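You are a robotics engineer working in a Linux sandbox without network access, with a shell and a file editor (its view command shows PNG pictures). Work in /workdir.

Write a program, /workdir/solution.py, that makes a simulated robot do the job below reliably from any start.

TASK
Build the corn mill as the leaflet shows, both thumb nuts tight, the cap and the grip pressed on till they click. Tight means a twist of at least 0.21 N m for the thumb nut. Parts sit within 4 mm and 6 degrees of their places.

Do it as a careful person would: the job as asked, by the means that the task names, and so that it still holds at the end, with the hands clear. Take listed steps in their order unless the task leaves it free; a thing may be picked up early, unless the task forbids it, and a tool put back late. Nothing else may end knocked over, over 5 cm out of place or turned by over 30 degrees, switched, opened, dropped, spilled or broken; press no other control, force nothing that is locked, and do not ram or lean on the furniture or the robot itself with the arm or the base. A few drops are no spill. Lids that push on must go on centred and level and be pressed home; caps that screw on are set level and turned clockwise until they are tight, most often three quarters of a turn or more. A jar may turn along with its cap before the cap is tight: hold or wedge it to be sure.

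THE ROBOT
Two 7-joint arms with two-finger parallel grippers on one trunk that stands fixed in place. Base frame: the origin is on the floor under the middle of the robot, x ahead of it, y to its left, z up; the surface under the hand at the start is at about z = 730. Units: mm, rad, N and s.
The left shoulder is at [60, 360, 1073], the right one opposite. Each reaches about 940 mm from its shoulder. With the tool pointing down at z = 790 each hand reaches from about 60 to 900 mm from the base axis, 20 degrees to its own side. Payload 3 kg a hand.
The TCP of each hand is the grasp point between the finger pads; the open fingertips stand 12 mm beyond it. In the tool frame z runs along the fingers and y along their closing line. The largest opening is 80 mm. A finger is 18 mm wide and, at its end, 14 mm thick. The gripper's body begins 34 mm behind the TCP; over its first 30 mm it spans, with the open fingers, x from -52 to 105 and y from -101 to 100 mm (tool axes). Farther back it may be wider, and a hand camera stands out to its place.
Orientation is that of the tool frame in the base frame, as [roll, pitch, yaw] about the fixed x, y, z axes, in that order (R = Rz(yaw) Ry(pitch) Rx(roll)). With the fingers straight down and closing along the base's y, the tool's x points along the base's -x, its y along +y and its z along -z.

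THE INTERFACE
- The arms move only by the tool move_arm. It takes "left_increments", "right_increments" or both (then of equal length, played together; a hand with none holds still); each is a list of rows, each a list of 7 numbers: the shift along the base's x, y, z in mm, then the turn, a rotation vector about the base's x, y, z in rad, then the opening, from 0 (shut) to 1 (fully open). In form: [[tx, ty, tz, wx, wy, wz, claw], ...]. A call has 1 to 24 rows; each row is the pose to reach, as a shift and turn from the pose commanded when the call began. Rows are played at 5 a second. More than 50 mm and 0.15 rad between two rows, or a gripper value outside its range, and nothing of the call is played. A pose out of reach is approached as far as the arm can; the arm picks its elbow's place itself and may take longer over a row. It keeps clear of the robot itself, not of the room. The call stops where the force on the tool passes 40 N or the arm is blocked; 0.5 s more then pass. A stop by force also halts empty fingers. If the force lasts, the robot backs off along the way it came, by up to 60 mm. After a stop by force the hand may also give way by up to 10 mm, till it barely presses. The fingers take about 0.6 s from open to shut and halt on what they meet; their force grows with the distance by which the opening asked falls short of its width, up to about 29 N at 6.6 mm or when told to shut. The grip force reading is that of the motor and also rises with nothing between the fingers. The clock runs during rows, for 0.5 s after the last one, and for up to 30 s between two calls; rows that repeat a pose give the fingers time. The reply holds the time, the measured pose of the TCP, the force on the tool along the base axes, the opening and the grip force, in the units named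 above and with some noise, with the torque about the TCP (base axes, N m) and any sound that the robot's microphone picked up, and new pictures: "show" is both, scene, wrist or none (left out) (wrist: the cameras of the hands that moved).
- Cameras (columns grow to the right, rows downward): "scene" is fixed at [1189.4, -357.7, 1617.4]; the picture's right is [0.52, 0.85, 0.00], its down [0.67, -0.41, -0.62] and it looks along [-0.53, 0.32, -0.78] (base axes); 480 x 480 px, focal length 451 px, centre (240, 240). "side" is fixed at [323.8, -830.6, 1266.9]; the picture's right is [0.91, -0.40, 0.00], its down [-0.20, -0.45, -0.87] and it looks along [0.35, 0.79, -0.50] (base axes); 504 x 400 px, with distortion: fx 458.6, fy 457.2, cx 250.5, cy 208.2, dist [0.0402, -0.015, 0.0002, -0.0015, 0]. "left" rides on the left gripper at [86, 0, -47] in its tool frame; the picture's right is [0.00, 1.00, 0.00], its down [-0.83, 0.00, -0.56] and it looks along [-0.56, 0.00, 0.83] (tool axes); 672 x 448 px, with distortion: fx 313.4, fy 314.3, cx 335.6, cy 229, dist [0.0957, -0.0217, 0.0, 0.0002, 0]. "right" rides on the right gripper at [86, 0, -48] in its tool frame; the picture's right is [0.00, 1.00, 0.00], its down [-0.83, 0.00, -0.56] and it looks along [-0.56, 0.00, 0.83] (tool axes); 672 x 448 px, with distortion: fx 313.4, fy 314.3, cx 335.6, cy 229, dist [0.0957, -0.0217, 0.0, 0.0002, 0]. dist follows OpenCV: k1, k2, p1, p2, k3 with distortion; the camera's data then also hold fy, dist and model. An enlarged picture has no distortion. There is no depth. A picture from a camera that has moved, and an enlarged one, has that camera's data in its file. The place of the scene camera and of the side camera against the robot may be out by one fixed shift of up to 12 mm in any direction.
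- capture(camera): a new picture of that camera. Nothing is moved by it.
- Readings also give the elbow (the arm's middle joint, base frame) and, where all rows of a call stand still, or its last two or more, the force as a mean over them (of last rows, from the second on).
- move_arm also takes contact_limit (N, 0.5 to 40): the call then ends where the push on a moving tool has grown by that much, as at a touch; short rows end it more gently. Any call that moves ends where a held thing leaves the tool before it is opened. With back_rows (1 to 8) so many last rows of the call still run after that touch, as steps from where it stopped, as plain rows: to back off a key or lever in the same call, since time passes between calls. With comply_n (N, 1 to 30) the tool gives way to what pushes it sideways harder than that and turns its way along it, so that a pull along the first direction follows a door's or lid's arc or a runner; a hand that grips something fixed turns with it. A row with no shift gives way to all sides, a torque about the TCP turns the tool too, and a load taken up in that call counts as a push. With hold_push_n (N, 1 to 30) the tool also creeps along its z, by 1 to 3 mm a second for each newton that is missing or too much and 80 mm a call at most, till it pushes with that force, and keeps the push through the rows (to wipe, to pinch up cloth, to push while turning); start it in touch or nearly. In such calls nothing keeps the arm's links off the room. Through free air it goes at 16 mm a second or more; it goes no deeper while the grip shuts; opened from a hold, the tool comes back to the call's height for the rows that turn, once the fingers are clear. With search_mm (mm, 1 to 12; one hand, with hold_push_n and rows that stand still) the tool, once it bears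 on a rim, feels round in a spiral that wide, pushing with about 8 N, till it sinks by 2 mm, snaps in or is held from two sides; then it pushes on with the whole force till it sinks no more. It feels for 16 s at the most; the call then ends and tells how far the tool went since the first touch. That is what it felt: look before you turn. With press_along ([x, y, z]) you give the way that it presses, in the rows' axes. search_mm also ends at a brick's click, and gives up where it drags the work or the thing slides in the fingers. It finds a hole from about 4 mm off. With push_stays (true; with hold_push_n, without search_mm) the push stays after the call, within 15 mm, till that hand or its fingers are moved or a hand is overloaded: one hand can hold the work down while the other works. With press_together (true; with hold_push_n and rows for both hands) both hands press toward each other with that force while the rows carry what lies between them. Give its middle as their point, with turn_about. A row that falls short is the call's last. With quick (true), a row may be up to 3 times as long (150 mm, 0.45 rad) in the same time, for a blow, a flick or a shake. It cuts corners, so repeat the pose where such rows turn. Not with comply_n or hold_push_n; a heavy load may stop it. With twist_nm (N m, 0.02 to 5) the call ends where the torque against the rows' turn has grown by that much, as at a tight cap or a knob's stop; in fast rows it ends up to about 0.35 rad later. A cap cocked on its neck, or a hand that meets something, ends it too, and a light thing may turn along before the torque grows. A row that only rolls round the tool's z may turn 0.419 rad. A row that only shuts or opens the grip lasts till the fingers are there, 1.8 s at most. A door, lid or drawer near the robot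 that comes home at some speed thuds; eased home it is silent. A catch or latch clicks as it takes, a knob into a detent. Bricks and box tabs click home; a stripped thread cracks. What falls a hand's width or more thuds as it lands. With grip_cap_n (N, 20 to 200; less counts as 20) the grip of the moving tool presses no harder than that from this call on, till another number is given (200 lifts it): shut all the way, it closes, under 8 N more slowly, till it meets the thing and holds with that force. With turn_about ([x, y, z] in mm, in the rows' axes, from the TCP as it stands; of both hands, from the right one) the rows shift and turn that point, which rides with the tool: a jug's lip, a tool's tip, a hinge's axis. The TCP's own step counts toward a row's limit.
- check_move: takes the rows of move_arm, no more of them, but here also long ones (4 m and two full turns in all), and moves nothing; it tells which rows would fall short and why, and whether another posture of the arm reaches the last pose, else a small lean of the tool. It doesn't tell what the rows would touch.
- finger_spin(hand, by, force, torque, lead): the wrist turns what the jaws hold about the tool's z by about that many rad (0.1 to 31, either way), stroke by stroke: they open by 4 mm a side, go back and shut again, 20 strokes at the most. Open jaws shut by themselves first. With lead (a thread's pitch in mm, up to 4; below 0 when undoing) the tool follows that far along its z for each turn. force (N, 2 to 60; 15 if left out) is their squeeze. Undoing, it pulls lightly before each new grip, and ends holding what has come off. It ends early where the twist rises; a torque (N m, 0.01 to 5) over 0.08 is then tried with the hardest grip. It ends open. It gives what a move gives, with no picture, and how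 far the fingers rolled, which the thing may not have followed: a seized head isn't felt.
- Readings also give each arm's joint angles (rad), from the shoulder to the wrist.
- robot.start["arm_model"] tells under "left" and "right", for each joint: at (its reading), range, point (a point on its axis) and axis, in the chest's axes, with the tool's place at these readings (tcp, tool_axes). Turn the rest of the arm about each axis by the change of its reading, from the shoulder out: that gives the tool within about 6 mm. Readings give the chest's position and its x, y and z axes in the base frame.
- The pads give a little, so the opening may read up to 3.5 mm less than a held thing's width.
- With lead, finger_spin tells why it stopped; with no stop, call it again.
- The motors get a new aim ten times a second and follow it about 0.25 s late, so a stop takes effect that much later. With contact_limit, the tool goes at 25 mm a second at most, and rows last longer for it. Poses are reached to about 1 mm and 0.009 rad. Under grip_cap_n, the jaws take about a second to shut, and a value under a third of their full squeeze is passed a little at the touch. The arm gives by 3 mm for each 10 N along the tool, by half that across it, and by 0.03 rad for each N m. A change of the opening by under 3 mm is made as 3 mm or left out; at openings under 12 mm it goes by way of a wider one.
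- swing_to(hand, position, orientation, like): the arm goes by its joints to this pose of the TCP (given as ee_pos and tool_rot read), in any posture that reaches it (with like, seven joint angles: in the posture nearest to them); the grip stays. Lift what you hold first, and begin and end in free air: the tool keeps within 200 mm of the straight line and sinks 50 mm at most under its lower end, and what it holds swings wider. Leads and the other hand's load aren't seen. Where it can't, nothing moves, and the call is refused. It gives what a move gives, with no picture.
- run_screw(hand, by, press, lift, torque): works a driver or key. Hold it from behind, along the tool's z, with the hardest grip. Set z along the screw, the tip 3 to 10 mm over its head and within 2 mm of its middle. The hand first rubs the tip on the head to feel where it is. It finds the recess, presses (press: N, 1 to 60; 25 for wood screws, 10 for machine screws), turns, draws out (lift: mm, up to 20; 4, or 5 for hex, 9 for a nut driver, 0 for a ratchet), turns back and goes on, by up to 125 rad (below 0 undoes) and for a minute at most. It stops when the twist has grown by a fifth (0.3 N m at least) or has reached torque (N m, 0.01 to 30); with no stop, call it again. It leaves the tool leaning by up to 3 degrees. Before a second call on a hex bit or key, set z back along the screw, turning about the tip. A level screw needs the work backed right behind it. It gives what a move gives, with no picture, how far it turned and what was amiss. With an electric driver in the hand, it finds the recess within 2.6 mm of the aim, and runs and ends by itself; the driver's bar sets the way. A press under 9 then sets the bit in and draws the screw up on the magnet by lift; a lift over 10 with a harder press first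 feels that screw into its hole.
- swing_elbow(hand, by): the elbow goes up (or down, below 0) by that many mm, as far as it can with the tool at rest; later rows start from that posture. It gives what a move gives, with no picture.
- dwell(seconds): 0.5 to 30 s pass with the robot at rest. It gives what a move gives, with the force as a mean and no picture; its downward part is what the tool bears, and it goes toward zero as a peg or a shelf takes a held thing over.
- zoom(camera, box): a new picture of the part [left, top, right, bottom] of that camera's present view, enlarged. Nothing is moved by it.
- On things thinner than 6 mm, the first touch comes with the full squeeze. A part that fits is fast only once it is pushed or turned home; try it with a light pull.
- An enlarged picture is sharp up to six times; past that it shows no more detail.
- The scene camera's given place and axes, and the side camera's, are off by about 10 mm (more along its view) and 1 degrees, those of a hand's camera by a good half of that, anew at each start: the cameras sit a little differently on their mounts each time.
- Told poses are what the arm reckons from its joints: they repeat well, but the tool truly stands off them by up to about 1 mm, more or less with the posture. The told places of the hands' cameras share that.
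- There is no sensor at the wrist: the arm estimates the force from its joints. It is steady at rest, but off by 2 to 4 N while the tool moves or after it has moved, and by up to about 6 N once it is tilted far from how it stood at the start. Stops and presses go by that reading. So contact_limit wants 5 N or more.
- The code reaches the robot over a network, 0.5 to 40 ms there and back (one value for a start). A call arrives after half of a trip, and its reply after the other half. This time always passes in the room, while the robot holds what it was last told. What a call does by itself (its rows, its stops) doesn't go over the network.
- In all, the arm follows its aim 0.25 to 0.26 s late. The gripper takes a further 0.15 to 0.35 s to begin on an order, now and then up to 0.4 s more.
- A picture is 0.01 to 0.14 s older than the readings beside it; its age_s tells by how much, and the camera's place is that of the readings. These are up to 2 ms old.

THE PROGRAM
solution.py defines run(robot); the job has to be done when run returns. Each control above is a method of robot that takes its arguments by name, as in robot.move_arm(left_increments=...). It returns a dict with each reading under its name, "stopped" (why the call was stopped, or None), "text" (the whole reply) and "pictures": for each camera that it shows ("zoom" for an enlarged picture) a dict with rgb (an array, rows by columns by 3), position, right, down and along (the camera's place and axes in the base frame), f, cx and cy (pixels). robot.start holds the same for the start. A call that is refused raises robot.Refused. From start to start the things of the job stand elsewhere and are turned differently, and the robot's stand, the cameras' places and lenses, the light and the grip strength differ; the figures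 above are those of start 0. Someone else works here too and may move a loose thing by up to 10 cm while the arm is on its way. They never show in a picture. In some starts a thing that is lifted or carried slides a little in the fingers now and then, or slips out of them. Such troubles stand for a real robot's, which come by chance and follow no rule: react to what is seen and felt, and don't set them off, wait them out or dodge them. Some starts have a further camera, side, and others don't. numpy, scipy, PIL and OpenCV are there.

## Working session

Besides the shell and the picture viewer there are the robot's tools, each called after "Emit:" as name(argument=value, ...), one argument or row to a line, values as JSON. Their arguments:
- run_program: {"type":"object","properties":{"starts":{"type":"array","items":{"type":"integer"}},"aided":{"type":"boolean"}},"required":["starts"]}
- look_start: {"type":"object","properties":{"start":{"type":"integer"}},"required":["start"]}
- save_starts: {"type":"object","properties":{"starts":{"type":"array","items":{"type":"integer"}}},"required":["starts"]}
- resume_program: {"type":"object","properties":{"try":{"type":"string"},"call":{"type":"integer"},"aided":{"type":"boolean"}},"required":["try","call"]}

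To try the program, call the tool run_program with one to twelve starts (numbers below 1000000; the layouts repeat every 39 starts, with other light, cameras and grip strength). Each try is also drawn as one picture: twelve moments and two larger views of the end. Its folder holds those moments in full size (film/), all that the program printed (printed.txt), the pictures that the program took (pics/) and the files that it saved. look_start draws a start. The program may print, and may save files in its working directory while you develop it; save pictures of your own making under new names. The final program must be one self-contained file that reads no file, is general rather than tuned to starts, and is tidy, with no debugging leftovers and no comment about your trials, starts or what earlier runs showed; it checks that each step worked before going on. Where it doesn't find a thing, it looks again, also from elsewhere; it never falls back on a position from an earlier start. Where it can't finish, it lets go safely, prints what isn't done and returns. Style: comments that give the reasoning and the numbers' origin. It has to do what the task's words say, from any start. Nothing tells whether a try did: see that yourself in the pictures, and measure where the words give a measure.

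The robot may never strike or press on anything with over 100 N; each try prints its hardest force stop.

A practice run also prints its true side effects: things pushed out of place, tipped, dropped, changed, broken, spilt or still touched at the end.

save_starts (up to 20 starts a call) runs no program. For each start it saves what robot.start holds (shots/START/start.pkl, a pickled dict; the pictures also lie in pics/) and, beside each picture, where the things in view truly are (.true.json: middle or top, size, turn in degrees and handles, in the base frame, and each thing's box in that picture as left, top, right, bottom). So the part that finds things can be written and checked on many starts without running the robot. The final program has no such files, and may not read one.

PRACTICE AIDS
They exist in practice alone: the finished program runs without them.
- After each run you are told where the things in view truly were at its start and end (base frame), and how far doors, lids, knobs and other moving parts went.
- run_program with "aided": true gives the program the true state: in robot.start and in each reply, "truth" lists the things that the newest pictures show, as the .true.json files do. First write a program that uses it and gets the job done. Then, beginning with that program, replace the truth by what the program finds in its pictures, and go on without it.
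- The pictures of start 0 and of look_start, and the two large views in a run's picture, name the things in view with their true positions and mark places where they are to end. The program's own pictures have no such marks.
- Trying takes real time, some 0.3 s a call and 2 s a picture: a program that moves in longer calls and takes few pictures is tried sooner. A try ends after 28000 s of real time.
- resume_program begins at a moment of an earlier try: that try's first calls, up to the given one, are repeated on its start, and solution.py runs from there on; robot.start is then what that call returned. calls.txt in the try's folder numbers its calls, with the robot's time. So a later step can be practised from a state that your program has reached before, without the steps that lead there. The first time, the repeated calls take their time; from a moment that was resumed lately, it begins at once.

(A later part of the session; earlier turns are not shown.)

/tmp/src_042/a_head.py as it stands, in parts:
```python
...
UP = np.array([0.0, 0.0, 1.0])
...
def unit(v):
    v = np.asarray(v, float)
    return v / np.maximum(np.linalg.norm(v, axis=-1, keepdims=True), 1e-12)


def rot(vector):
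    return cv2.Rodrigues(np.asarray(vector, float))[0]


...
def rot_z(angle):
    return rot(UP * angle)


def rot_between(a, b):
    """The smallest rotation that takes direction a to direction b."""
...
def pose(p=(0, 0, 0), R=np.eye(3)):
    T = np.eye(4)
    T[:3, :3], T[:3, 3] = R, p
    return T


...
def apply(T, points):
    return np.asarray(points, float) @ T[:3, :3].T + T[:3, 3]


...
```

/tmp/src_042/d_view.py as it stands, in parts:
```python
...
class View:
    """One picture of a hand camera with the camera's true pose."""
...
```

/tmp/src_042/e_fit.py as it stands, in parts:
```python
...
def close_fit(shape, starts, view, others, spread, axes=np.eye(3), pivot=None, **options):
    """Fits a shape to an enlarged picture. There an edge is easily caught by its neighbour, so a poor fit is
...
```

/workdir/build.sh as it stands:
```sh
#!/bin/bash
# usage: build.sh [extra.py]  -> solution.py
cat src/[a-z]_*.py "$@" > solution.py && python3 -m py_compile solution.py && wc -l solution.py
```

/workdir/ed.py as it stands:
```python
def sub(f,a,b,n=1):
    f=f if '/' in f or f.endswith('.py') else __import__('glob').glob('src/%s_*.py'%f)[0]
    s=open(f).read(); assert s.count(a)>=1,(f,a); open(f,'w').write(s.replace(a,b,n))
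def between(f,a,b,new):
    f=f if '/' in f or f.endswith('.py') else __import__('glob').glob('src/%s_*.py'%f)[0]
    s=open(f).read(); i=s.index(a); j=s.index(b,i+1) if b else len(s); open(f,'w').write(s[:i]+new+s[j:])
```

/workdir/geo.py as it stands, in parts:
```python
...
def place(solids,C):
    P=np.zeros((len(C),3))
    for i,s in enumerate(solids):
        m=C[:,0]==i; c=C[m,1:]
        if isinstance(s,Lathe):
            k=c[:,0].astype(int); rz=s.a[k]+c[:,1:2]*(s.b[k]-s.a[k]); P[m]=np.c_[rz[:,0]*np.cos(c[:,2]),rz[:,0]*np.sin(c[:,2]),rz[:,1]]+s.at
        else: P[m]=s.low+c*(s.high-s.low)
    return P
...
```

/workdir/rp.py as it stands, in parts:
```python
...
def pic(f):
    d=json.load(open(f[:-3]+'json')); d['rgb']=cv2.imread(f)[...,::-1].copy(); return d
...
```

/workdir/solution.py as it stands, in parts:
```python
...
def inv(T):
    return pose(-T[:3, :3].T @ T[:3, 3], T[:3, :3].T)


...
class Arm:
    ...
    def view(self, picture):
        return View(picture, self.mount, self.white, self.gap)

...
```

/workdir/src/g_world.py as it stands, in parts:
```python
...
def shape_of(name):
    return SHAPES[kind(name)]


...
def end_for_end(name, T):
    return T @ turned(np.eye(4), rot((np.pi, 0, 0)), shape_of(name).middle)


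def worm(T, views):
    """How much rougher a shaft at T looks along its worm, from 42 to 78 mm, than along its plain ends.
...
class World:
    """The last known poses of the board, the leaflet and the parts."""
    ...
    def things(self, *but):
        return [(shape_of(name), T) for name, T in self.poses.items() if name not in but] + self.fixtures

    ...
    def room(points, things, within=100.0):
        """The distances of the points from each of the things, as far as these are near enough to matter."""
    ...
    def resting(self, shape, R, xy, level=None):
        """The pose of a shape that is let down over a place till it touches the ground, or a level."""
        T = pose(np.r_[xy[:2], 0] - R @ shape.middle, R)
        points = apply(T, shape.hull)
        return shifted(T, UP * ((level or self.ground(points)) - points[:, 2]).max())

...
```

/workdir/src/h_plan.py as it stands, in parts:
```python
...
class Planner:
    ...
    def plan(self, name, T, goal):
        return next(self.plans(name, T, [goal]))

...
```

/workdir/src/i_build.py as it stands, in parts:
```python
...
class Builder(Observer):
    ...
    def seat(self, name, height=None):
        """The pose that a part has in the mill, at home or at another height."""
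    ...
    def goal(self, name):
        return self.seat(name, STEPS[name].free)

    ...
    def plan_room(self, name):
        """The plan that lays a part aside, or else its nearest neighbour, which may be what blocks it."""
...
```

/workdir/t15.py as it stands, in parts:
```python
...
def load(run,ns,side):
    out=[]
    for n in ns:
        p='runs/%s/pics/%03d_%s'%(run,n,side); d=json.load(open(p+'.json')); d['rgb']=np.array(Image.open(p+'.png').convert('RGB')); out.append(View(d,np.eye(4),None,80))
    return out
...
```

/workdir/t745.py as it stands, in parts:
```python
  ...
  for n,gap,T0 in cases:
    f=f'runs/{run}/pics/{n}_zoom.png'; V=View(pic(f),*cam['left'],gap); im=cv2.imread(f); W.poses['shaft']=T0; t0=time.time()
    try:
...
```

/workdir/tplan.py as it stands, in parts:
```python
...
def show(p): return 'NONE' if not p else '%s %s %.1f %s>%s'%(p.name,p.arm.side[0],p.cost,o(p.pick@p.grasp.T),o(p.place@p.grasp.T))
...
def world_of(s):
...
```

View /workdir/m1.png

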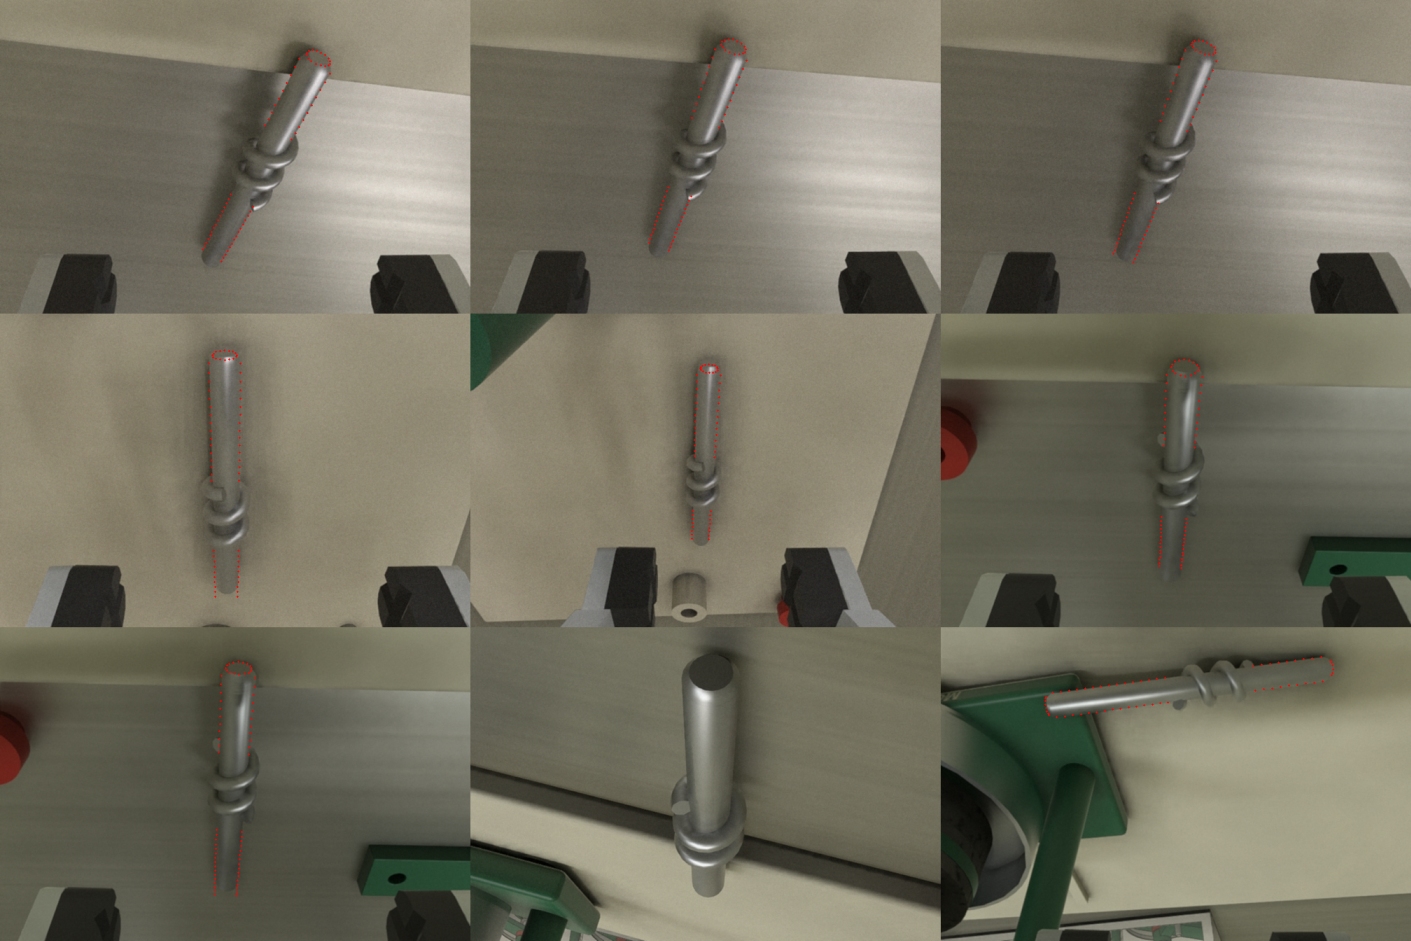

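```bash
cd /workdir; export OMP_NUM_THREADS=1 OPENBLAS_NUM_THREADS=1; cat > t745c.py <<'E'
from rp import *
sh=shape_of('shaft')
poses,board,cam=pickle.load(open('/tmp/w503.pkl','rb')); W=World(); W.poses=poses; W.board=board
T0=pose((512.4,223.5,750.2),rot_between(UP,unit(np.array([-1,0,-.09]))))
for side in ('left','right'):
    V=View(pic('runs/040_start503/pics/433_zoom.png'),*cam[side],34.)
    T,s=close_fit(sh,[T0],V,[],(4,4,2,.1,.1,.1),axes=T0[:3,:3],reach=5.)
    print(side,V.eye.round(),apply(T,sh.middle).round(1),T[:3,2].round(2),round(s,2),worm(T,[V]),worm(end_for_end('shaft',T),[V]),unit(V.eye-apply(T,sh.middle))@T[:3,2])
E
python3 t745c.py & cat > t745b.py <<'E'
from tplan import *
B=world_of(35); W=B.world
for n in ('pan','bed','runner','hopper'): W.poses[n]=B.seat(n); W.built.append(n)
W.poses['bridge']=pose((444,25,730),rot_z(np.pi/2))
sh=shape_of('shaft')
rng=np.random.default_rng(1)
cases=[pose((602.7,205.9,757.9),rot_between(UP,unit(np.array([-.1,-.98,.15]))))@pose(-sh.middle)]
while len(cases)<12:
    T=W.resting(sh,rot_z(rng.uniform(0,6.28))@rot((0,np.pi/2,0)),np.array([rng.uniform(520,760),rng.uniform(170,400)]))
    if W.room(apply(T,np.r_[sh.hull,sh.skin]),W.things('shaft')).min()>2: cases.append(T)
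for T in cases:
    W.poses['shaft']=T
    t0=time.time(); p=B.planner.plan('shaft',T,B.goal('shaft')); print(apply(T,sh.middle).round(),T[:3,2].round(1),show(p))
    if not p:
        p=B.plan_room('shaft'); print('   aside',show(p),round(time.time()-t0,1))
        if p and p.name=='shaft': W.poses['shaft']=p.place; print('   then',apply(p.place,sh.middle).round(),p.place[:3,2].round(1),show(B.planner.plan('shaft',p.place,B.goal('shaft'))))
E
python3 t745b.py; wait
```

```text
left [258. 233. 801.] [442.4 227.8 744.2] [-1.   -0.   -0.04] 0.37 2.254109 0.62905246 0.9421665022993149
right [250. 243. 800.] [443.4 224.1 742. ] [-1.  -0.  -0.1] 0.91 0.8499431 0.32017455 0.9208450107807136
[603. 206. 758.] [-0.1 -1.   0.2] NONE
   aside shaft l 4.0 (595,153,772 y82 l39)>(585,275,759 y-0 l27) 3.0
   then [640. 275. 754.] [-1.  0.  0.] shaft r 5.0 (578,275,759 y180 l36)>(645,20,926 y45 l54)
[748. 203. 754.] [-1.  -0.1  0. ] NONE
   aside shaft l 2.9 (693,202,764 y4 l15)>(635,275,764 y-0 l0) 1.6
   then [690. 275. 754.] [-1.  0.  0.] shaft l 3.9 (629,275,759 y180 l27)>(646,30,924 y-60 l63)
[595. 267. 754.] [ 0.9 -0.3  0. ] NONE
   aside shaft l 1.3 (646,249,757 y-19 l0)>(694,275,757 y-0 l0) 1.1
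   then [640. 275. 754.] [ 1. -0.  0.] shaft l 3.7 (700,275,759 y-0 l27)>(646,30,924 y-60 l63)
[618. 296. 754.] [ 0.5 -0.9  0. ] NONE
   aside shaft l 0.8 (643,248,757 y-62 l0)>(694,275,757 y-0 l0) 1.0
   then [640. 275. 754.] [ 1. -0.  0.] shaft l 3.7 (700,275,759 y-0 l27)>(646,30,924 y-60 l63)
[701. 294. 754.] [1.  0.2 0. ] NONE
   aside shaft l 0.8 (754,303,757 y10 l0)>(694,275,757 y-0 l0) 1.4
   then [640. 275. 754.] [ 1. -0.  0.] shaft l 3.7 (700,275,759 y-0 l27)>(646,30,924 y-60 l63)
[709. 240. 754.] [-0.5  0.9  0. ] shaft l 3.7 (679,293,759 y119 l36)>(645,29,926 y-45 l54)
[552. 263. 754.] [-1.   0.3  0. ] shaft r 4.3 (494,279,756 y158 l39)>(647,22,924 y45 l54)
[583. 343. 754.] [0.3 1.  0. ] NONE
   aside shaft l 1.2 (598,394,757 y73 l0)>(694,275,757 y-0 l0) 1.1
   then [640. 275. 754.] [ 1. -0.  0.] shaft l 3.7 (700,275,759 y-0 l27)>(646,30,924 y-60 l63)
[694. 294. 754.] [ 1.  -0.2  0. ] NONE
   aside shaft l 0.9 (746,281,757 y-14 l0)>(694,275,757 y-0 l0) 1.3
   then [640. 275. 754.] [ 1. -0.  0.] shaft l 3.7 (700,275,759 y-0 l27)>(646,30,924 y-60 l63)
[559. 393. 754.] [-0.2  1.   0. ] NONE
   aside shaft l 0.9 (549,446,757 y100 l0)>(694,275,757 y-0 l0) 0.9
   then [640. 275. 754.] [ 1. -0.  0.] shaft l 3.7 (700,275,759 y-0 l27)>(646,30,924 y-60 l63)
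[647. 276. 754.] [1.  0.2 0. ] shaft l 3.7 (705,290,759 y14 l27)>(646,30,924 y-60 l63)
[674. 366. 754.] [0.9 0.4 0. ] shaft l 3.7 (728,388,757 y22 l27)>(648,28,923 y-60 l63)
```

```bash
cd /workdir; export OMP_NUM_THREADS=1 OPENBLAS_NUM_THREADS=1; cat > /tmp/e5.py <<'E'
from ed import sub
sub('g','''    Where no picture shows enough of both, the answer is halfway between a plain rod's and a worm's."""''',
'''    Where no picture shows enough of both from the side, the answer lies between a plain rod's and a worm's."""''')
sub('g','''        across = unit(np.cross(apply(inv(T), view.eye), UP))
''','''        sight = unit(apply(inv(T), view.eye) - 70 * UP)
        across = unit(np.cross(sight, UP))
''')
sub('g','''        if min(threaded.sum(), plain.sum()) > 55:''','''        if min(threaded.sum(), plain.sum()) > 55 and abs(sight[2]) < 0.85:''')
sub('g','''np.median(ratios or [2])''','''np.median(ratios or [2.2])''')
E
PYTHONPATH=. python3 /tmp/e5.py; ./build.sh; sed -i "s/\*cam\['left'\],gap)/*cam['right' if n==433 else 'left'],gap)/" t745.py; python3 t745.py; cp -r src /tmp/src_043; awk 'length>120' solution.py | wc -l
```

```text
2203 solution.py
215 [444.1 264.2 743.9] [-0.99  0.13 -0.11] 0.84 3.4643912 1.7982565 2.8
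252 [444.6 264.  744.3] [-0.98  0.13 -0.11] 0.65 3.7536008 1.9005519 2.7
289 [442.6 264.3 744. ] [-0.99  0.15 -0.05] 0.64 3.846263 1.871093 2.8
197 [620.4 226.  753. ] [-0.08 -0.99 -0.07] 0.54 3.509756 1.0605823 3.6
199 [620.6 224.3 753.5] [-0.08 -1.    0.02] 0.58 4.0379453 1.0883559 3.6
259 [445.7 224.1 745.3] [-0.99 -0.   -0.14] 0.61 4.361839 2.2964334 2.4
429 [441.7 224.2 745.8] [-1.    0.   -0.03] 0.51 4.389184 1.6927316 2.4
433 [443.3 224.1 742.1] [-1.  -0.  -0.1] 0.9 2.2 2.2 0.2
203 [602.7 205.9 757.9] [-0.1  -0.98  0.15] 0.75 3.4893098 1.0644231 3.6
0
```

Emit:
run_program(
  starts=[745,1003,1057,1112,1190,1268],
)

```text
start 745: the program ran to its end; ended at 771 s after 434 calls; force stops 0; side effects: none; picture: runs/043_start745/film.png
truly, at the start (base frame, mm): mill base middle [650.0, -25.0, 823.0], turned -90.0 degrees; masa pan middle [600.0, 220.0, 759.0], turned -90.0 degrees; bed stone middle [770.0, 195.0, 763.0], turned -90.0 degrees; runner stone middle [832.0, 383.0, 763.0], turned 174.0 degrees; corn hopper middle [616.0, -290.0, 767.0], turned 14.0 degrees; feed shaft middle [640.0, 360.0, 812.0], turned -90.0 degrees; mill bridge middle [785.0, -25.0, 755.0], turned -90.0 degrees; red nylon bush middle [551.0, 387.0, 751.0], turned 21.0 degrees; mill crank middle [747.0, -407.0, 762.0], turned 177.0 degrees; thumb nut middle [749.0, -182.0, 750.0], turned 120.0 degrees; thumb nut middle [671.0, -481.0, 745.0], turned 175.0 degrees; black shaft cap middle [817.0, -217.0, 751.0], turned 159.0 degrees; wooden grip middle [621.0, -430.0, 763.0], turned 80.0 degrees; cream prep board middle [670.0, -25.0, 749.0], turned -90.0 degrees
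truly, at the end (base frame, mm): mill base middle [650.0, -25.0, 823.0], turned -90.0 degrees; masa pan middle [650.0, -25.0, 778.0], turned -64.0 degrees; bed stone middle [651.0, -25.0, 803.0], turned -126.0 degrees; runner stone middle [651.0, -26.0, 825.0], turned 121.0 degrees; corn hopper middle [651.0, -26.0, 851.0], turned 45.0 degrees; feed shaft middle [651.0, -25.0, 865.0], turned -116.0 degrees; mill bridge middle [649.0, -26.0, 887.0], turned -90.0 degrees; red nylon bush middle [650.0, -25.0, 893.0], turned -135.0 degrees; mill crank middle [619.0, -25.0, 921.0], turned -90.0 degrees; thumb nut middle [650.0, 83.0, 900.0], turned 21.0 degrees; thumb nut middle [650.0, -133.0, 900.0], turned 18.0 degrees; black shaft cap middle [650.0, -25.0, 935.0], turned 172.0 degrees; wooden grip middle [584.0, -25.0, 932.0], turned 122.0 degrees; kitchen timer middle [590.0, -710.0, 917.0], turned -100.0 degrees; kitchen scale middle [850.0, -720.0, 909.0], turned -86.0 degrees
Trouble: the fingers closed on nothing where the bush was seen
All parts are built in.

start 1003: the program ran to its end; ended at 670 s after 360 calls; force stops 0; side effects: none; picture: runs/043_start1003/film.png
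truly, at the start (base frame, mm): mill base middle [650.0, 75.0, 823.0], turned -90.0 degrees; masa pan middle [600.0, 320.0, 759.0], turned -90.0 degrees; bed stone middle [760.0, 277.0, 763.0], turned -173.0 degrees; runner stone middle [812.0, 455.0, 763.0], turned -152.0 degrees; corn hopper middle [594.0, -213.0, 767.0], turned -82.0 degrees; feed shaft middle [640.0, 460.0, 812.0], turned -90.0 degrees; mill bridge middle [785.0, 75.0, 755.0], turned -90.0 degrees; red nylon bush middle [471.0, 481.0, 739.0], turned 127.0 degrees; mill crank middle [786.0, -315.0, 762.0], turned 13.0 degrees; thumb nut middle [737.0, -93.0, 750.0], turned -87.0 degrees; thumb nut middle [539.0, -24.0, 750.0], turned -8.0 degrees; black shaft cap middle [797.0, -114.0, 751.0], turned 56.0 degrees; wooden grip middle [746.0, -156.0, 763.0], turned 32.0 degrees; cream prep board middle [670.0, 75.0, 749.0], turned -90.0 degrees
truly, at the end (base frame, mm): mill base middle [650.0, 75.0, 823.0], turned -90.0 degrees; masa pan middle [650.0, 76.0, 778.0], turned 152.0 degrees; bed stone middle [650.0, 75.0, 803.0], turned 142.0 degrees; runner stone middle [650.0, 76.0, 825.0], turned 144.0 degrees; corn hopper middle [651.0, 76.0, 851.0], turned -45.0 degrees; feed shaft middle [650.0, 76.0, 865.0], turned -126.0 degrees; mill bridge middle [649.0, 75.0, 887.0], turned -90.0 degrees; red nylon bush middle [649.0, 75.0, 893.0], turned 17.0 degrees; mill crank middle [619.0, 76.0, 921.0], turned -91.0 degrees; thumb nut middle [650.0, 183.0, 900.0], turned 175.0 degrees; thumb nut middle [650.0, -33.0, 900.0], turned -33.0 degrees; black shaft cap middle [649.0, 76.0, 934.0], turned 71.0 degrees; wooden grip middle [584.0, 77.0, 932.0], turned 72.0 degrees; dial middle [590.0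, -610.0, 948.0], turned to 0.0 degrees (shut 0.0, open 355.0); kitchen timer middle [590.0, -610.0, 917.0], turned -100.0 degrees; kitchen scale tare button middle [768.0, -681.0, 919.0], slid to -0.0 (shut 0.0, open 2.0)
truly, parts that move: dial turns from 0 (shut) to 355 (open) degrees: 0 at the start, 0 to 0 on the way, 0 at the end; kitchen scale tare button slides from 0 (shut) to 2 (open) mm: -0 at the start, -0 to -0 on the way, -0 at the end
All parts are built in.

start 1057: the program ran to its end; ended at 793 s after 448 calls; force stops 0; side effects: none; picture: runs/043_start1057/film.png
truly, at the start (base frame, mm): mill base middle [650.0, -25.0, 823.0], turned -90.0 degrees; masa pan middle [600.0, 220.0, 759.0], turned -90.0 degrees; bed stone middle [770.0, 195.0, 763.0], turned -90.0 degrees; runner stone middle [832.0, 383.0, 763.0], turned 174.0 degrees; corn hopper middle [616.0, -290.0, 767.0], turned 14.0 degrees; feed shaft middle [640.0, 360.0, 812.0], turned -90.0 degrees; mill bridge middle [785.0, -25.0, 755.0], turned -90.0 degrees; red nylon bush middle [551.0, 387.0, 751.0], turned 21.0 degrees; mill crank middle [748.0, -407.0, 762.0], turned 177.0 degrees; thumb nut middle [749.0, -182.0, 750.0], turned 120.0 degrees; thumb nut middle [671.0, -481.0, 745.0], turned 175.0 degrees; black shaft cap middle [817.0, -217.0, 751.0], turned 159.0 degrees; wooden grip middle [621.0, -430.0, 763.0], turned 80.0 degrees; cream prep board middle [670.0, -25.0, 749.0], turned -90.0 degrees
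truly, at the end (base frame, mm): mill base middle [650.0, -25.0, 823.0], turned -90.0 degrees; masa pan middle [651.0, -25.0, 778.0], turned -73.0 degrees; bed stone middle [650.0, -26.0, 803.0], turned -115.0 degrees; runner stone middle [650.0, -26.0, 825.0], turned 138.0 degrees; corn hopper middle [651.0, -26.0, 851.0], turned 55.0 degrees; feed shaft middle [651.0, -25.0, 865.0], turned -129.0 degrees; mill bridge middle [649.0, -25.0, 887.0], turned -90.0 degrees; red nylon bush middle [650.0, -25.0, 892.0], turned -69.0 degrees; mill crank middle [620.0, -26.0, 921.0], turned -89.0 degrees; thumb nut middle [650.0, 83.0, 900.0], turned 19.0 degrees; thumb nut middle [650.0, -133.0, 900.0], turned 14.0 degrees; black shaft cap middle [650.0, -25.0, 934.0], turned 166.0 degrees; wooden grip middle [585.0, -26.0, 933.0], turned 111.0 degrees; kitchen timer middle [590.0, -710.0, 917.0], turned -100.0 degrees; kitchen scale middle [850.0, -720.0, 909.0], turned -86.0 degrees
Trouble: the crank slipped out of the fingers
All parts are built in.

start 1112: the program ran to its end; ended at 636 s after 342 calls; force stops 0; side effects: none; picture: runs/043_start1112/film.png
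truly, at the start (base frame, mm): mill base middle [600.0, 25.0, 823.0], turned -90.0 degrees; masa pan middle [550.0, 270.0, 759.0], turned -90.0 degrees; bed stone middle [720.0, 245.0, 763.0], turned -90.0 degrees; runner stone middle [796.0, 461.0, 761.0], turned -152.0 degrees; corn hopper middle [463.0, -191.0, 767.0], turned -92.0 degrees; feed shaft middle [590.0, 410.0, 812.0], turned -90.0 degrees; mill bridge middle [735.0, 25.0, 755.0], turned -90.0 degrees; red nylon bush middle [413.0, 347.0, 739.0], turned -47.0 degrees; mill crank middle [644.0, -354.0, 762.0], turned -59.0 degrees; thumb nut middle [579.0, -157.0, 750.0], turned -4.0 degrees; thumb nut middle [740.0, -343.0, 750.0], turned 138.0 degrees; black shaft cap middle [753.0, -164.0, 751.0], turned -40.0 degrees; wooden grip middle [648.0, -232.0, 763.0], turned 157.0 degrees; cream prep board middle [620.0, 25.0, 749.0], turned -90.0 degrees
truly, at the end (base frame, mm): mill base middle [600.0, 25.0, 823.0], turned -90.0 degrees; masa pan middle [600.0, 24.0, 778.0], turned 149.0 degrees; bed stone middle [601.0, 25.0, 803.0], turned -117.0 degrees; runner stone middle [600.0, 25.0, 825.0], turned 82.0 degrees; corn hopper middle [601.0, 24.0, 851.0], turned -56.0 degrees; feed shaft middle [601.0, 25.0, 865.0], turned -130.0 degrees; mill bridge middle [600.0, 24.0, 887.0], turned -90.0 degrees; red nylon bush middle [600.0, 25.0, 893.0], turned -124.0 degrees; mill crank middle [570.0, 25.0, 921.0], turned -91.0 degrees; thumb nut middle [600.0, 133.0, 900.0], turned -111.0 degrees; thumb nut middle [600.0, -83.0, 900.0], turned 170.0 degrees; black shaft cap middle [600.0, 25.0, 934.0], turned 17.0 degrees; wooden grip middle [535.0, 26.0, 932.0], turned -158.0 degrees; dial middle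 [540.0, -660.0, 948.0], turned to 0.0 degrees (shut 0.0, open 355.0); kitchen timer middle [540.0, -660.0, 917.0], turned -100.0 degrees; kitchen scale middle [800.0, -670.0, 909.0], turned -86.0 degrees
truly, parts that move: dial turns from 0 (shut) to 355 (open) degrees: 0 at the start, 0 to 0 on the way, 0 at the end
All parts are built in.

start 1190: the program ran to its end; ended at 753 s after 415 calls; force stops 0; side effects: none; picture: runs/043_start1190/film.png
truly, at the start (base frame, mm): mill base middle [600.0, 25.0, 823.0], turned -90.0 degrees; masa pan middle [550.0, 270.0, 759.0], turned -90.0 degrees; bed stone middle [720.0, 245.0, 763.0], turned -90.0 degrees; runner stone middle [796.0, 461.0, 761.0], turned -152.0 degrees; corn hopper middle [463.0, -191.0, 767.0], turned -92.0 degrees; feed shaft middle [590.0, 410.0, 812.0], turned -90.0 degrees; mill bridge middle [735.0, 25.0, 755.0], turned -90.0 degrees; red nylon bush middle [413.0, 347.0, 739.0], turned -47.0 degrees; mill crank middle [644.0, -354.0, 762.0], turned -59.0 degrees; thumb nut middle [579.0, -157.0, 750.0], turned -4.0 degrees; thumb nut middle [740.0, -343.0, 750.0], turned 138.0 degrees; black shaft cap middle [753.0, -164.0, 751.0], turned -40.0 degrees; wooden grip middle [648.0, -232.0, 763.0], turned 157.0 degrees; cream prep board middle [620.0, 25.0, 749.0], turned -90.0 degrees
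truly, at the end (base frame, mm): mill base middle [600.0, 25.0, 823.0], turned -90.0 degrees; masa pan middle [601.0, 24.0, 778.0], turned 150.0 degrees; bed stone middle [601.0, 25.0, 803.0], turned -126.0 degrees; runner stone middle [602.0, 25.0, 825.0], turned 107.0 degrees; corn hopper middle [602.0, 25.0, 851.0], turned -64.0 degrees; feed shaft middle [601.0, 25.0, 865.0], turned -128.0 degrees; mill bridge middle [601.0, 25.0, 887.0], turned -90.0 degrees; red nylon bush middle [601.0, 25.0, 893.0], turned -134.0 degrees; mill crank middle [570.0, 25.0, 921.0], turned -89.0 degrees; thumb nut middle [600.0, 133.0, 900.0], turned 73.0 degrees; thumb nut middle [600.0, -83.0, 900.0], turned 167.0 degrees; black shaft cap middle [600.0, 25.0, 934.0], turned 2.0 degrees; wooden grip middle [535.0, 24.0, 933.0], turned -153.0 degrees; kitchen scale middle [800.0, -670.0, 909.0], turned -86.0 degrees
Trouble: the runner slipped out of the fingers
Trouble: the runner slipped out of the fingers
All parts are built in.

start 1268: the program ran to its end; ended at 670 s after 361 calls; force stops 1, the hardest at 40 N; side effects: none; picture: runs/043_start1268/film.png
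truly, at the start (base frame, mm): mill base middle [600.0, 25.0, 823.0], turned -90.0 degrees; masa pan middle [550.0, 270.0, 759.0], turned -90.0 degrees; bed stone middle [720.0, 245.0, 763.0], turned -90.0 degrees; runner stone middle [796.0, 461.0, 761.0], turned -152.0 degrees; corn hopper middle [463.0, -191.0, 767.0], turned -92.0 degrees; feed shaft middle [590.0, 410.0, 812.0], turned -90.0 degrees; mill bridge middle [735.0, 25.0, 755.0], turned -90.0 degrees; red nylon bush middle [413.0, 347.0, 739.0], turned -47.0 degrees; mill crank middle [644.0, -354.0, 762.0], turned -59.0 degrees; thumb nut middle [579.0, -157.0, 750.0], turned -4.0 degrees; thumb nut middle [740.0, -343.0, 750.0], turned 138.0 degrees; black shaft cap middle [753.0, -164.0, 751.0], turned -40.0 degrees; wooden grip middle [648.0, -232.0, 763.0], turned 157.0 degrees; cream prep board middle [620.0, 25.0, 749.0], turned -90.0 degrees
truly, at the end (base frame, mm): mill base middle [600.0, 24.0, 823.0], turned -90.0 degrees; masa pan middle [601.0, 24.0, 778.0], turned 148.0 degrees; bed stone middle [601.0, 24.0, 803.0], turned -116.0 degrees; runner stone middle [602.0, 24.0, 825.0], turned 92.0 degrees; corn hopper middle [602.0, 24.0, 851.0], turned -52.0 degrees; feed shaft middle [600.0, 24.0, 865.0], turned -116.0 degrees; mill bridge middle [601.0, 25.0, 887.0], turned -90.0 degrees; red nylon bush middle [600.0, 24.0, 893.0], turned -127.0 degrees; mill crank middle [569.0, 25.0, 921.0], turned -91.0 degrees; thumb nut middle [600.0, 132.0, 900.0], turned -71.0 degrees; thumb nut middle [600.0, -84.0, 900.0], turned -173.0 degrees; black shaft cap middle [599.0, 24.0, 934.0], turned 14.0 degrees; wooden grip middle [534.0, 25.0, 932.0], turned 148.0 degrees; dial middle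 [540.0, -660.0, 948.0], turned to 0.0 degrees (shut 0.0, open 355.0); kitchen timer middle [540.0, -660.0, 917.0], turned -100.0 degrees; kitchen scale middle [800.0, -670.0, 909.0], turned -86.0 degrees
truly, parts that move: dial turns from 0 (shut) to 355 (open) degrees: 0 at the start, 0 to 0 on the way, 0 at the end
All parts are built in.
```

```bash
cd /workdir; python3 -c "print([(s,s%39) for s in (1003,1057,1112,1190,1268,1301,1366,1423,1455,1511,1594)])"; cat runs/043_start1268/printed.txt; grep -n -i "stop\|force" runs/043_start1268/calls.txt | head
```

```text
[(1003, 28), (1057, 4), (1112, 20), (1190, 20), (1268, 20), (1301, 14), (1366, 1), (1423, 19), (1455, 12), (1511, 29), (1594, 34)]
All parts are built in.
```

View /workdir/runs/043_start1268/film.png

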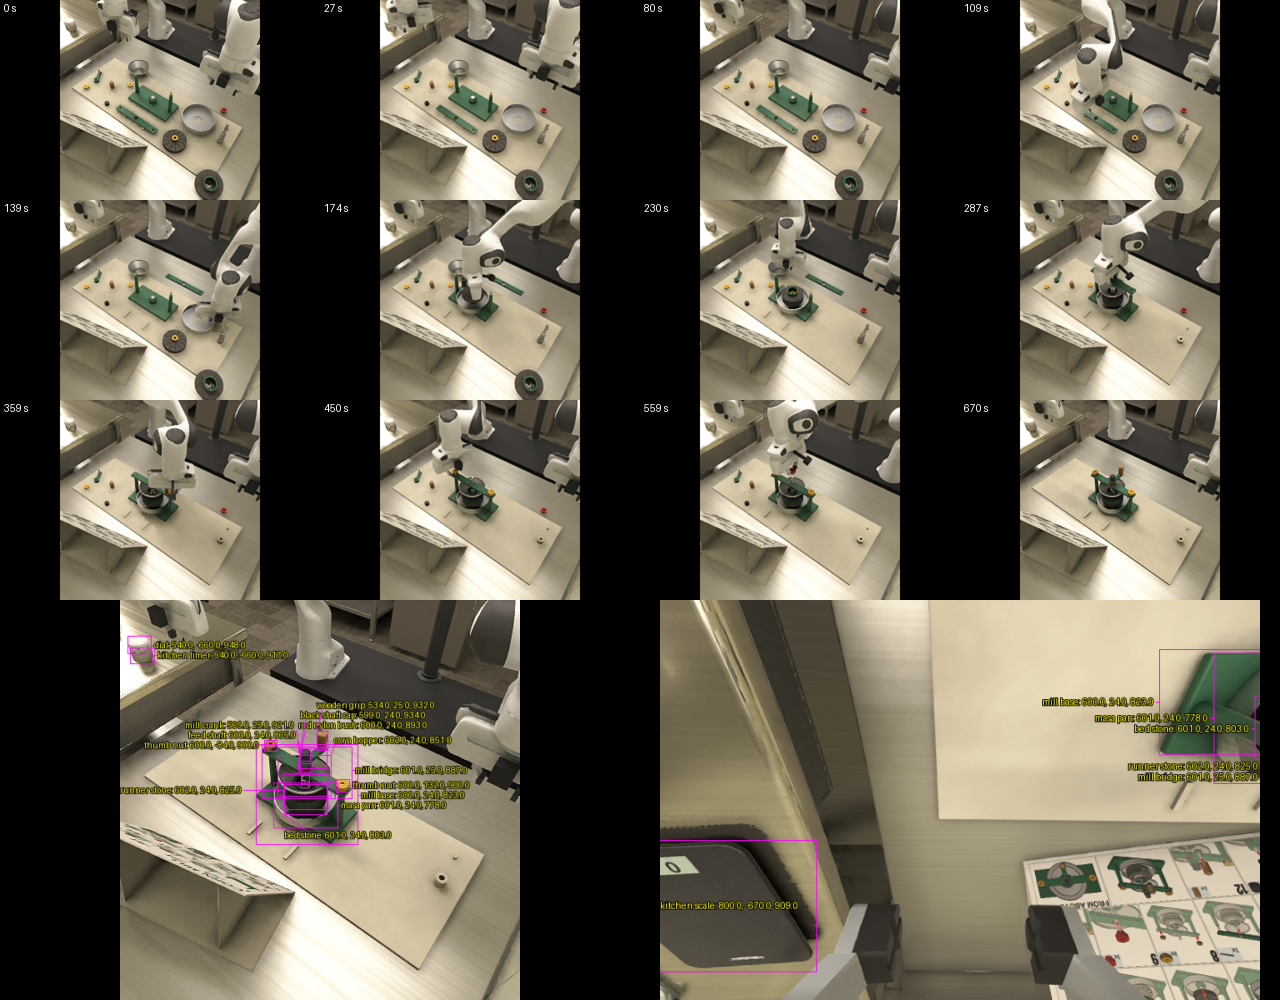

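Emit:
run_program(
  starts=[1301,1366,1423,1455,1511,1609],
)

```text
start 1301: the program ran to its end; ended at 911 s after 488 calls; force stops 0; side effects: none; picture: runs/044_start1301/film.png
truly, at the start (base frame, mm): mill base middle [700.0, 25.0, 823.0], turned -90.0 degrees; masa pan middle [650.0, 270.0, 759.0], turned -90.0 degrees; bed stone middle [820.0, 245.0, 763.0], turned -90.0 degrees; runner stone middle [802.0, 433.0, 763.0], turned -91.0 degrees; corn hopper middle [643.0, -363.0, 767.0], turned -97.0 degrees; feed shaft middle [690.0, 410.0, 812.0], turned -90.0 degrees; mill bridge middle [835.0, 25.0, 755.0], turned -90.0 degrees; red nylon bush middle [508.0, 391.0, 739.0], turned 65.0 degrees; mill crank middle [844.0, -357.0, 762.0], turned 60.0 degrees; thumb nut middle [774.0, -153.0, 750.0], turned 58.0 degrees; thumb nut middle [563.0, -190.0, 750.0], turned -103.0 degrees; black shaft cap middle [719.0, -172.0, 751.0], turned 58.0 degrees; wooden grip middle [707.0, -257.0, 763.0], turned -143.0 degrees; cream prep board middle [720.0, 25.0, 749.0], turned -90.0 degrees; dial middle [640.0, -660.0, 948.0], turned to 0.0 degrees (shut 0.0, open 355.0)
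truly, at the end (base frame, mm): mill base middle [700.0, 25.0, 823.0], turned -90.0 degrees; masa pan middle [701.0, 24.0, 778.0], turned -69.0 degrees; bed stone middle [701.0, 25.0, 803.0], turned -122.0 degrees; runner stone middle [701.0, 25.0, 825.0], turned -109.0 degrees; corn hopper middle [702.0, 25.0, 851.0], turned -34.0 degrees; feed shaft middle [701.0, 25.0, 865.0], turned -111.0 degrees; mill bridge middle [700.0, 24.0, 887.0], turned 90.0 degrees; red nylon bush middle [700.0, 25.0, 893.0], turned -14.0 degrees; mill crank middle [669.0, 25.0, 921.0], turned -90.0 degrees; thumb nut middle [700.0, 133.0, 900.0], turned -22.0 degrees; thumb nut middle [700.0, -83.0, 900.0], turned -101.0 degrees; black shaft cap middle [699.0, 25.0, 934.0], turned 7.0 degrees; wooden grip middle [634.0, 25.0, 932.0], turned -155.0 degrees; dial middle [640.0, -660.0, 948.0], turned to 0.0 degrees (shut 0.0, open 355.0); kitchen timer middle [640.0, -660.0, 917.0], turned -100.0 degrees
truly, parts that move: dial turns from 0 (shut) to 355 (open) degrees: 0 at the start, 0 to 0 on the way, 0 at the end
Trouble: the left hand does not get to its place
Trouble: the bridge slipped out of the fingers
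Trouble: the bridge slipped out of the fingers
Trouble: the grip is not where it was
All parts are built in.

start 1366: the program ran to its end; ended at 727 s after 411 calls; force stops 0; side effects: none; picture: runs/044_start1366/film.png
truly, at the start (base frame, mm): mill base middle [623.0, -34.0, 823.0], turned 107.0 degrees; masa pan middle [600.0, 220.0, 759.0], turned -90.0 degrees; bed stone middle [770.0, 195.0, 763.0], turned -90.0 degrees; runner stone middle [782.0, 423.0, 762.0], turned 7.0 degrees; corn hopper middle [541.0, -462.0, 767.0], turned 157.0 degrees; feed shaft middle [640.0, 360.0, 812.0], turned -90.0 degrees; mill bridge middle [785.0, -25.0, 755.0], turned -90.0 degrees; red nylon bush middle [455.0, 256.0, 739.0], turned 42.0 degrees; mill crank middle [699.0, -419.0, 762.0], turned 105.0 degrees; thumb nut middle [716.0, -225.0, 750.0], turned -47.0 degrees; thumb nut middle [701.0, -349.0, 750.0], turned 126.0 degrees; black shaft cap middle [777.0, -203.0, 751.0], turned 76.0 degrees; wooden grip middle [542.0, -222.0, 763.0], turned -96.0 degrees; cream prep board middle [670.0, -25.0, 749.0], turned -90.0 degrees
truly, at the end (base frame, mm): mill base middle [623.0, -34.0, 823.0], turned 107.0 degrees; masa pan middle [623.0, -35.0, 778.0], turned 155.0 degrees; bed stone middle [622.0, -35.0, 803.0], turned -113.0 degrees; runner stone middle [622.0, -35.0, 825.0], turned -112.0 degrees; corn hopper middle [623.0, -35.0, 851.0], turned -130.0 degrees; feed shaft middle [622.0, -35.0, 865.0], turned -130.0 degrees; mill bridge middle [622.0, -35.0, 887.0], turned -73.0 degrees; red nylon bush middle [622.0, -35.0, 893.0], turned -2.0 degrees; mill crank middle [651.0, -26.0, 921.0], turned 107.0 degrees; thumb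 nut middle [591.0, 69.0, 900.0], turned -108.0 degrees; thumb nut middle [654.0, -138.0, 900.0], turned -170.0 degrees; black shaft cap middle [623.0, -35.0, 934.0], turned 163.0 degrees; wooden grip middle [685.0, -16.0, 933.0], turned -90.0 degrees; kitchen timer middle [590.0, -710.0, 917.0], turned -100.0 degrees; kitchen scale tare button middle [768.0, -781.0, 919.0], slid to -0.0 (shut 0.0, open 2.0); kitchen scale middle [850.0, -720.0, 909.0], turned -86.0 degrees
truly, parts that move: kitchen scale tare button slides from 0 (shut) to 2 (open) mm: -0 at the start, -0 to -0 on the way, -0 at the end
Trouble: the bridge slipped out of the fingers
All parts are built in.

start 1423: the program ran to its end; ended at 682 s after 369 calls; force stops 0; side effects: none; picture: runs/044_start1423/film.png
truly, at the start (base frame, mm): mill base middle [600.0, 25.0, 823.0], turned -90.0 degrees; masa pan middle [550.0, 270.0, 759.0], turned -90.0 degrees; bed stone middle [720.0, 245.0, 763.0], turned -90.0 degrees; runner stone middle [794.0, 458.0, 761.0], turned -117.0 degrees; corn hopper middle [437.0, -168.0, 764.0], turned -97.0 degrees; feed shaft middle [590.0, 410.0, 812.0], turned -90.0 degrees; mill bridge middle [735.0, 25.0, 755.0], turned -90.0 degrees; red nylon bush middle [422.0, 354.0, 739.0], turned -153.0 degrees; mill crank middle [607.0, -231.0, 762.0], turned 170.0 degrees; thumb nut middle [688.0, -86.0, 750.0], turned -97.0 degrees; thumb nut middle [609.0, -366.0, 750.0], turned -67.0 degrees; black shaft cap middle [620.0, -151.0, 751.0], turned 9.0 degrees; wooden grip middle [680.0, -243.0, 763.0], turned -72.0 degrees; cream prep board middle [620.0, 25.0, 749.0], turned -90.0 degrees
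truly, at the end (base frame, mm): mill base middle [600.0, 25.0, 823.0], turned -90.0 degrees; masa pan middle [600.0, 25.0, 778.0], turned 144.0 degrees; bed stone middle [601.0, 25.0, 803.0], turned -123.0 degrees; runner stone middle [601.0, 24.0, 825.0], turned 126.0 degrees; corn hopper middle [601.0, 25.0, 851.0], turned -61.0 degrees; feed shaft middle [601.0, 25.0, 865.0], turned -126.0 degrees; mill bridge middle [601.0, 25.0, 887.0], turned -90.0 degrees; red nylon bush middle [601.0, 25.0, 893.0], turned 122.0 degrees; mill crank middle [570.0, 24.0, 921.0], turned -90.0 degrees; thumb nut middle [600.0, 133.0, 900.0], turned 131.0 degrees; thumb nut middle [600.0, -83.0, 900.0], turned -53.0 degrees; black shaft cap middle [600.0, 24.0, 934.0], turned -59.0 degrees; wooden grip middle [535.0, 24.0, 933.0], turned -52.0 degrees; kitchen scale middle [800.0, -670.0, 909.0], turned -86.0 degrees
All parts are built in.

start 1455: the program ran to its end; ended at 769 s after 432 calls; force stops 0; side effects: none; picture: runs/044_start1455/film.png
truly, at the start (base frame, mm): mill base middle [600.0, 125.0, 823.0], turned -90.0 degrees; masa pan middle [550.0, 370.0, 759.0], turned -90.0 degrees; bed stone middle [720.0, 345.0, 763.0], turned -90.0 degrees; runner stone middle [774.0, 470.0, 763.0], turned 87.0 degrees; corn hopper middle [535.0, -100.0, 767.0], turned -90.0 degrees; feed shaft middle [590.0, 510.0, 812.0], turned -90.0 degrees; mill bridge middle [735.0, 125.0, 755.0], turned -90.0 degrees; red nylon bush middle [481.0, 496.0, 751.0], turned 5.0 degrees; mill crank middle [638.0, -233.0, 762.0], turned 85.0 degrees; thumb nut middle [703.0, -38.0, 750.0], turned 14.0 degrees; thumb nut middle [470.0, 9.0, 750.0], turned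 174.0 degrees; black shaft cap middle [731.0, -94.0, 751.0], turned 138.0 degrees; wooden grip middle [517.0, -350.0, 742.0], turned -179.0 degrees; cream prep board middle [620.0, 125.0, 749.0], turned -90.0 degrees; mill leaflet middle [906.0, -6.0, 863.0], turned -90.0 degrees
truly, at the end (base frame, mm): mill base middle [600.0, 125.0, 823.0], turned -90.0 degrees; masa pan middle [600.0, 124.0, 778.0], turned 150.0 degrees; bed stone middle [601.0, 125.0, 803.0], turned -157.0 degrees; runner stone middle [602.0, 125.0, 825.0], turned 41.0 degrees; corn hopper middle [603.0, 125.0, 851.0], turned -60.0 degrees; feed shaft middle [601.0, 125.0, 865.0], turned -131.0 degrees; mill bridge middle [600.0, 125.0, 887.0], turned -90.0 degrees; red nylon bush middle [600.0, 125.0, 893.0], turned -106.0 degrees; mill crank middle [570.0, 124.0, 921.0], turned -89.0 degrees; thumb nut middle [600.0, 233.0, 900.0], turned 13.0 degrees; thumb nut middle [600.0, 17.0, 900.0], turned -179.0 degrees; black shaft cap middle [600.0, 125.0, 934.0], turned 152.0 degrees; wooden grip middle [535.0, 124.0, 933.0], turned -27.0 degrees; kitchen scale middle [800.0, -570.0, 909.0], turned -86.0 degrees
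truly, parts that move: kitchen scale tare button slides from 0 (shut) to 2 (open) mm: -0 at the start, -0 to -0 on the way, -0 at the end; dial turns from 0 (shut) to 355 (open) degrees: 0 at the start, 0 to 0 on the way, 0 at the end
Trouble: the nut1 slipped out of the fingers
All parts are built in.

start 1511: the program ran to its end; ended at 735 s after 392 calls; force stops 0; side effects: none; picture: runs/044_start1511/film.png
truly, at the start (base frame, mm): mill base middle [700.0, 75.0, 823.0], turned -90.0 degrees; masa pan middle [595.0, 316.0, 759.0], turned -92.0 degrees; bed stone middle [820.0, 295.0, 763.0], turned -90.0 degrees; runner stone middle [824.0, 520.0, 762.0], turned 40.0 degrees; corn hopper middle [635.0, -150.0, 767.0], turned -90.0 degrees; feed shaft middle [690.0, 460.0, 812.0], turned -90.0 degrees; mill bridge middle [835.0, 75.0, 755.0], turned -90.0 degrees; red nylon bush middle [529.0, 448.0, 739.0], turned -173.0 degrees; mill crank middle [728.0, -274.0, 762.0], turned 84.0 degrees; thumb nut middle [735.0, -132.0, 750.0], turned -57.0 degrees; thumb nut middle [734.0, -360.0, 750.0], turned 101.0 degrees; black shaft cap middle [805.0, -109.0, 751.0], turned 7.0 degrees; wooden grip middle [516.0, -149.0, 742.0], turned -89.0 degrees; cream prep board middle [720.0, 75.0, 749.0], turned -90.0 degrees
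truly, at the end (base frame, mm): mill base middle [700.0, 75.0, 823.0], turned -90.0 degrees; masa pan middle [700.0, 75.0, 778.0], turned -100.0 degrees; bed stone middle [701.0, 75.0, 803.0], turned -130.0 degrees; runner stone middle [701.0, 75.0, 825.0], turned -87.0 degrees; corn hopper middle [702.0, 75.0, 851.0], turned -49.0 degrees; feed shaft middle [701.0, 75.0, 865.0], turned -126.0 degrees; mill bridge middle [700.0, 75.0, 887.0], turned -90.0 degrees; red nylon bush middle [701.0, 75.0, 892.0], turned 100.0 degrees; mill crank middle [670.0, 75.0, 921.0], turned -90.0 degrees; thumb nut middle [700.0, -33.0, 900.0], turned -55.0 degrees; thumb nut middle [700.0, 183.0, 900.0], turned 124.0 degrees; black shaft cap middle [700.0, 76.0, 935.0], turned -67.0 degrees; wooden grip middle [635.0, 75.0, 933.0], turned -42.0 degrees; dial middle [640.0, -610.0, 948.0], turned to 0.0 degrees (shut 0.0, open 355.0); kitchen timer middle [640.0, -610.0, 917.0], turned -100.0 degrees
truly, parts that move: dial turns from 0 (shut) to 355 (open) degrees: 0 at the start, 0 to 0 on the way, 0 at the end
Trouble: the nut2 is not where it was
All parts are built in.

start 1609: the program ran to its end; ended at 829 s after 442 calls; force stops 0; side effects: none; picture: runs/044_start1609/film.png
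truly, at the start (base frame, mm): mill base middle [600.0, 25.0, 823.0], turned -90.0 degrees; masa pan middle [517.0, 275.0, 759.0], turned -26.0 degrees; bed stone middle [720.0, 245.0, 763.0], turned -90.0 degrees; runner stone middle [737.0, 459.0, 763.0], turned 177.0 degrees; corn hopper middle [591.0, -264.0, 767.0], turned 0.0 degrees; feed shaft middle [590.0, 410.0, 812.0], turned -90.0 degrees; mill bridge middle [735.0, 25.0, 755.0], turned -90.0 degrees; red nylon bush middle [414.0, 431.0, 739.0], turned 158.0 degrees; mill crank middle [534.0, -415.0, 763.0], turned -174.0 degrees; thumb nut middle [705.0, -171.0, 750.0], turned -145.0 degrees; thumb nut middle [754.0, -303.0, 750.0], turned 136.0 degrees; black shaft cap middle [685.0, -61.0, 751.0], turned -87.0 degrees; wooden grip middle [632.0, -387.0, 763.0], turned 121.0 degrees; cream prep board middle [620.0, 25.0, 749.0], turned -90.0 degrees
truly, at the end (base frame, mm): mill base middle [600.0, 25.0, 823.0], turned -90.0 degrees; masa pan middle [600.0, 25.0, 778.0], turned -141.0 degrees; bed stone middle [601.0, 24.0, 803.0], turned -125.0 degrees; runner stone middle [601.0, 24.0, 825.0], turned 76.0 degrees; corn hopper middle [601.0, 25.0, 851.0], turned 30.0 degrees; feed shaft middle [601.0, 24.0, 865.0], turned -138.0 degrees; mill bridge middle [599.0, 25.0, 887.0], turned -91.0 degrees; red nylon bush middle [600.0, 25.0, 893.0], turned 73.0 degrees; mill crank middle [570.0, 24.0, 921.0], turned -89.0 degrees; thumb nut middle [599.0, -83.0, 900.0], turned 114.0 degrees; thumb nut middle [600.0, 133.0, 900.0], turned 156.0 degrees; black shaft cap middle [600.0, 24.0, 934.0], turned 144.0 degrees; wooden grip middle [535.0, 24.0, 933.0], turned 170.0 degrees; dial middle [540.0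, -660.0, 948.0], turned to 0.0 degrees (shut 0.0, open 355.0); kitchen scale middle [800.0, -670.0, 909.0], turned -86.0 degrees
truly, parts that move: dial turns from 0 (shut) to 355 (open) degrees: 0 at the start, 0 to 0 on the way, 0 at the end
Trouble: the nut2 slipped out of the fingers
Trouble: the nut2 slipped out of the fingers
All parts are built in.
```

```bash
cd /workdir; cmp solution.py runs/044_start1609/solution.py && echo same; grep -n -i "open(\|pickle\|truth\|imwrite\|debug" solution.py | head; sed -n 1,22p solution.py
```

```text
same
"""Builds the corn mill in the order of its leaflet, with two arms and their hand cameras.

The hands first survey the work place. The parts are found by fitting their shapes to the edges in
those pictures. Each part is then measured from close by, taken, measured again in the fingers, let
down by touch on what takes it, and checked in its place. The nuts are screwed down till the wrist
feels the twist asked for; the cap and the grip are pressed till they click. After any trouble the
hands draw back, survey the work place anew, and begin the step again.
"""

import collections
import contextlib
import copy
import functools
import itertools
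import re

import cv2
import numpy as np
from scipy import ndimage
from scipy.optimize import least_squares
from scipy.spatial.transform import Rotation
```

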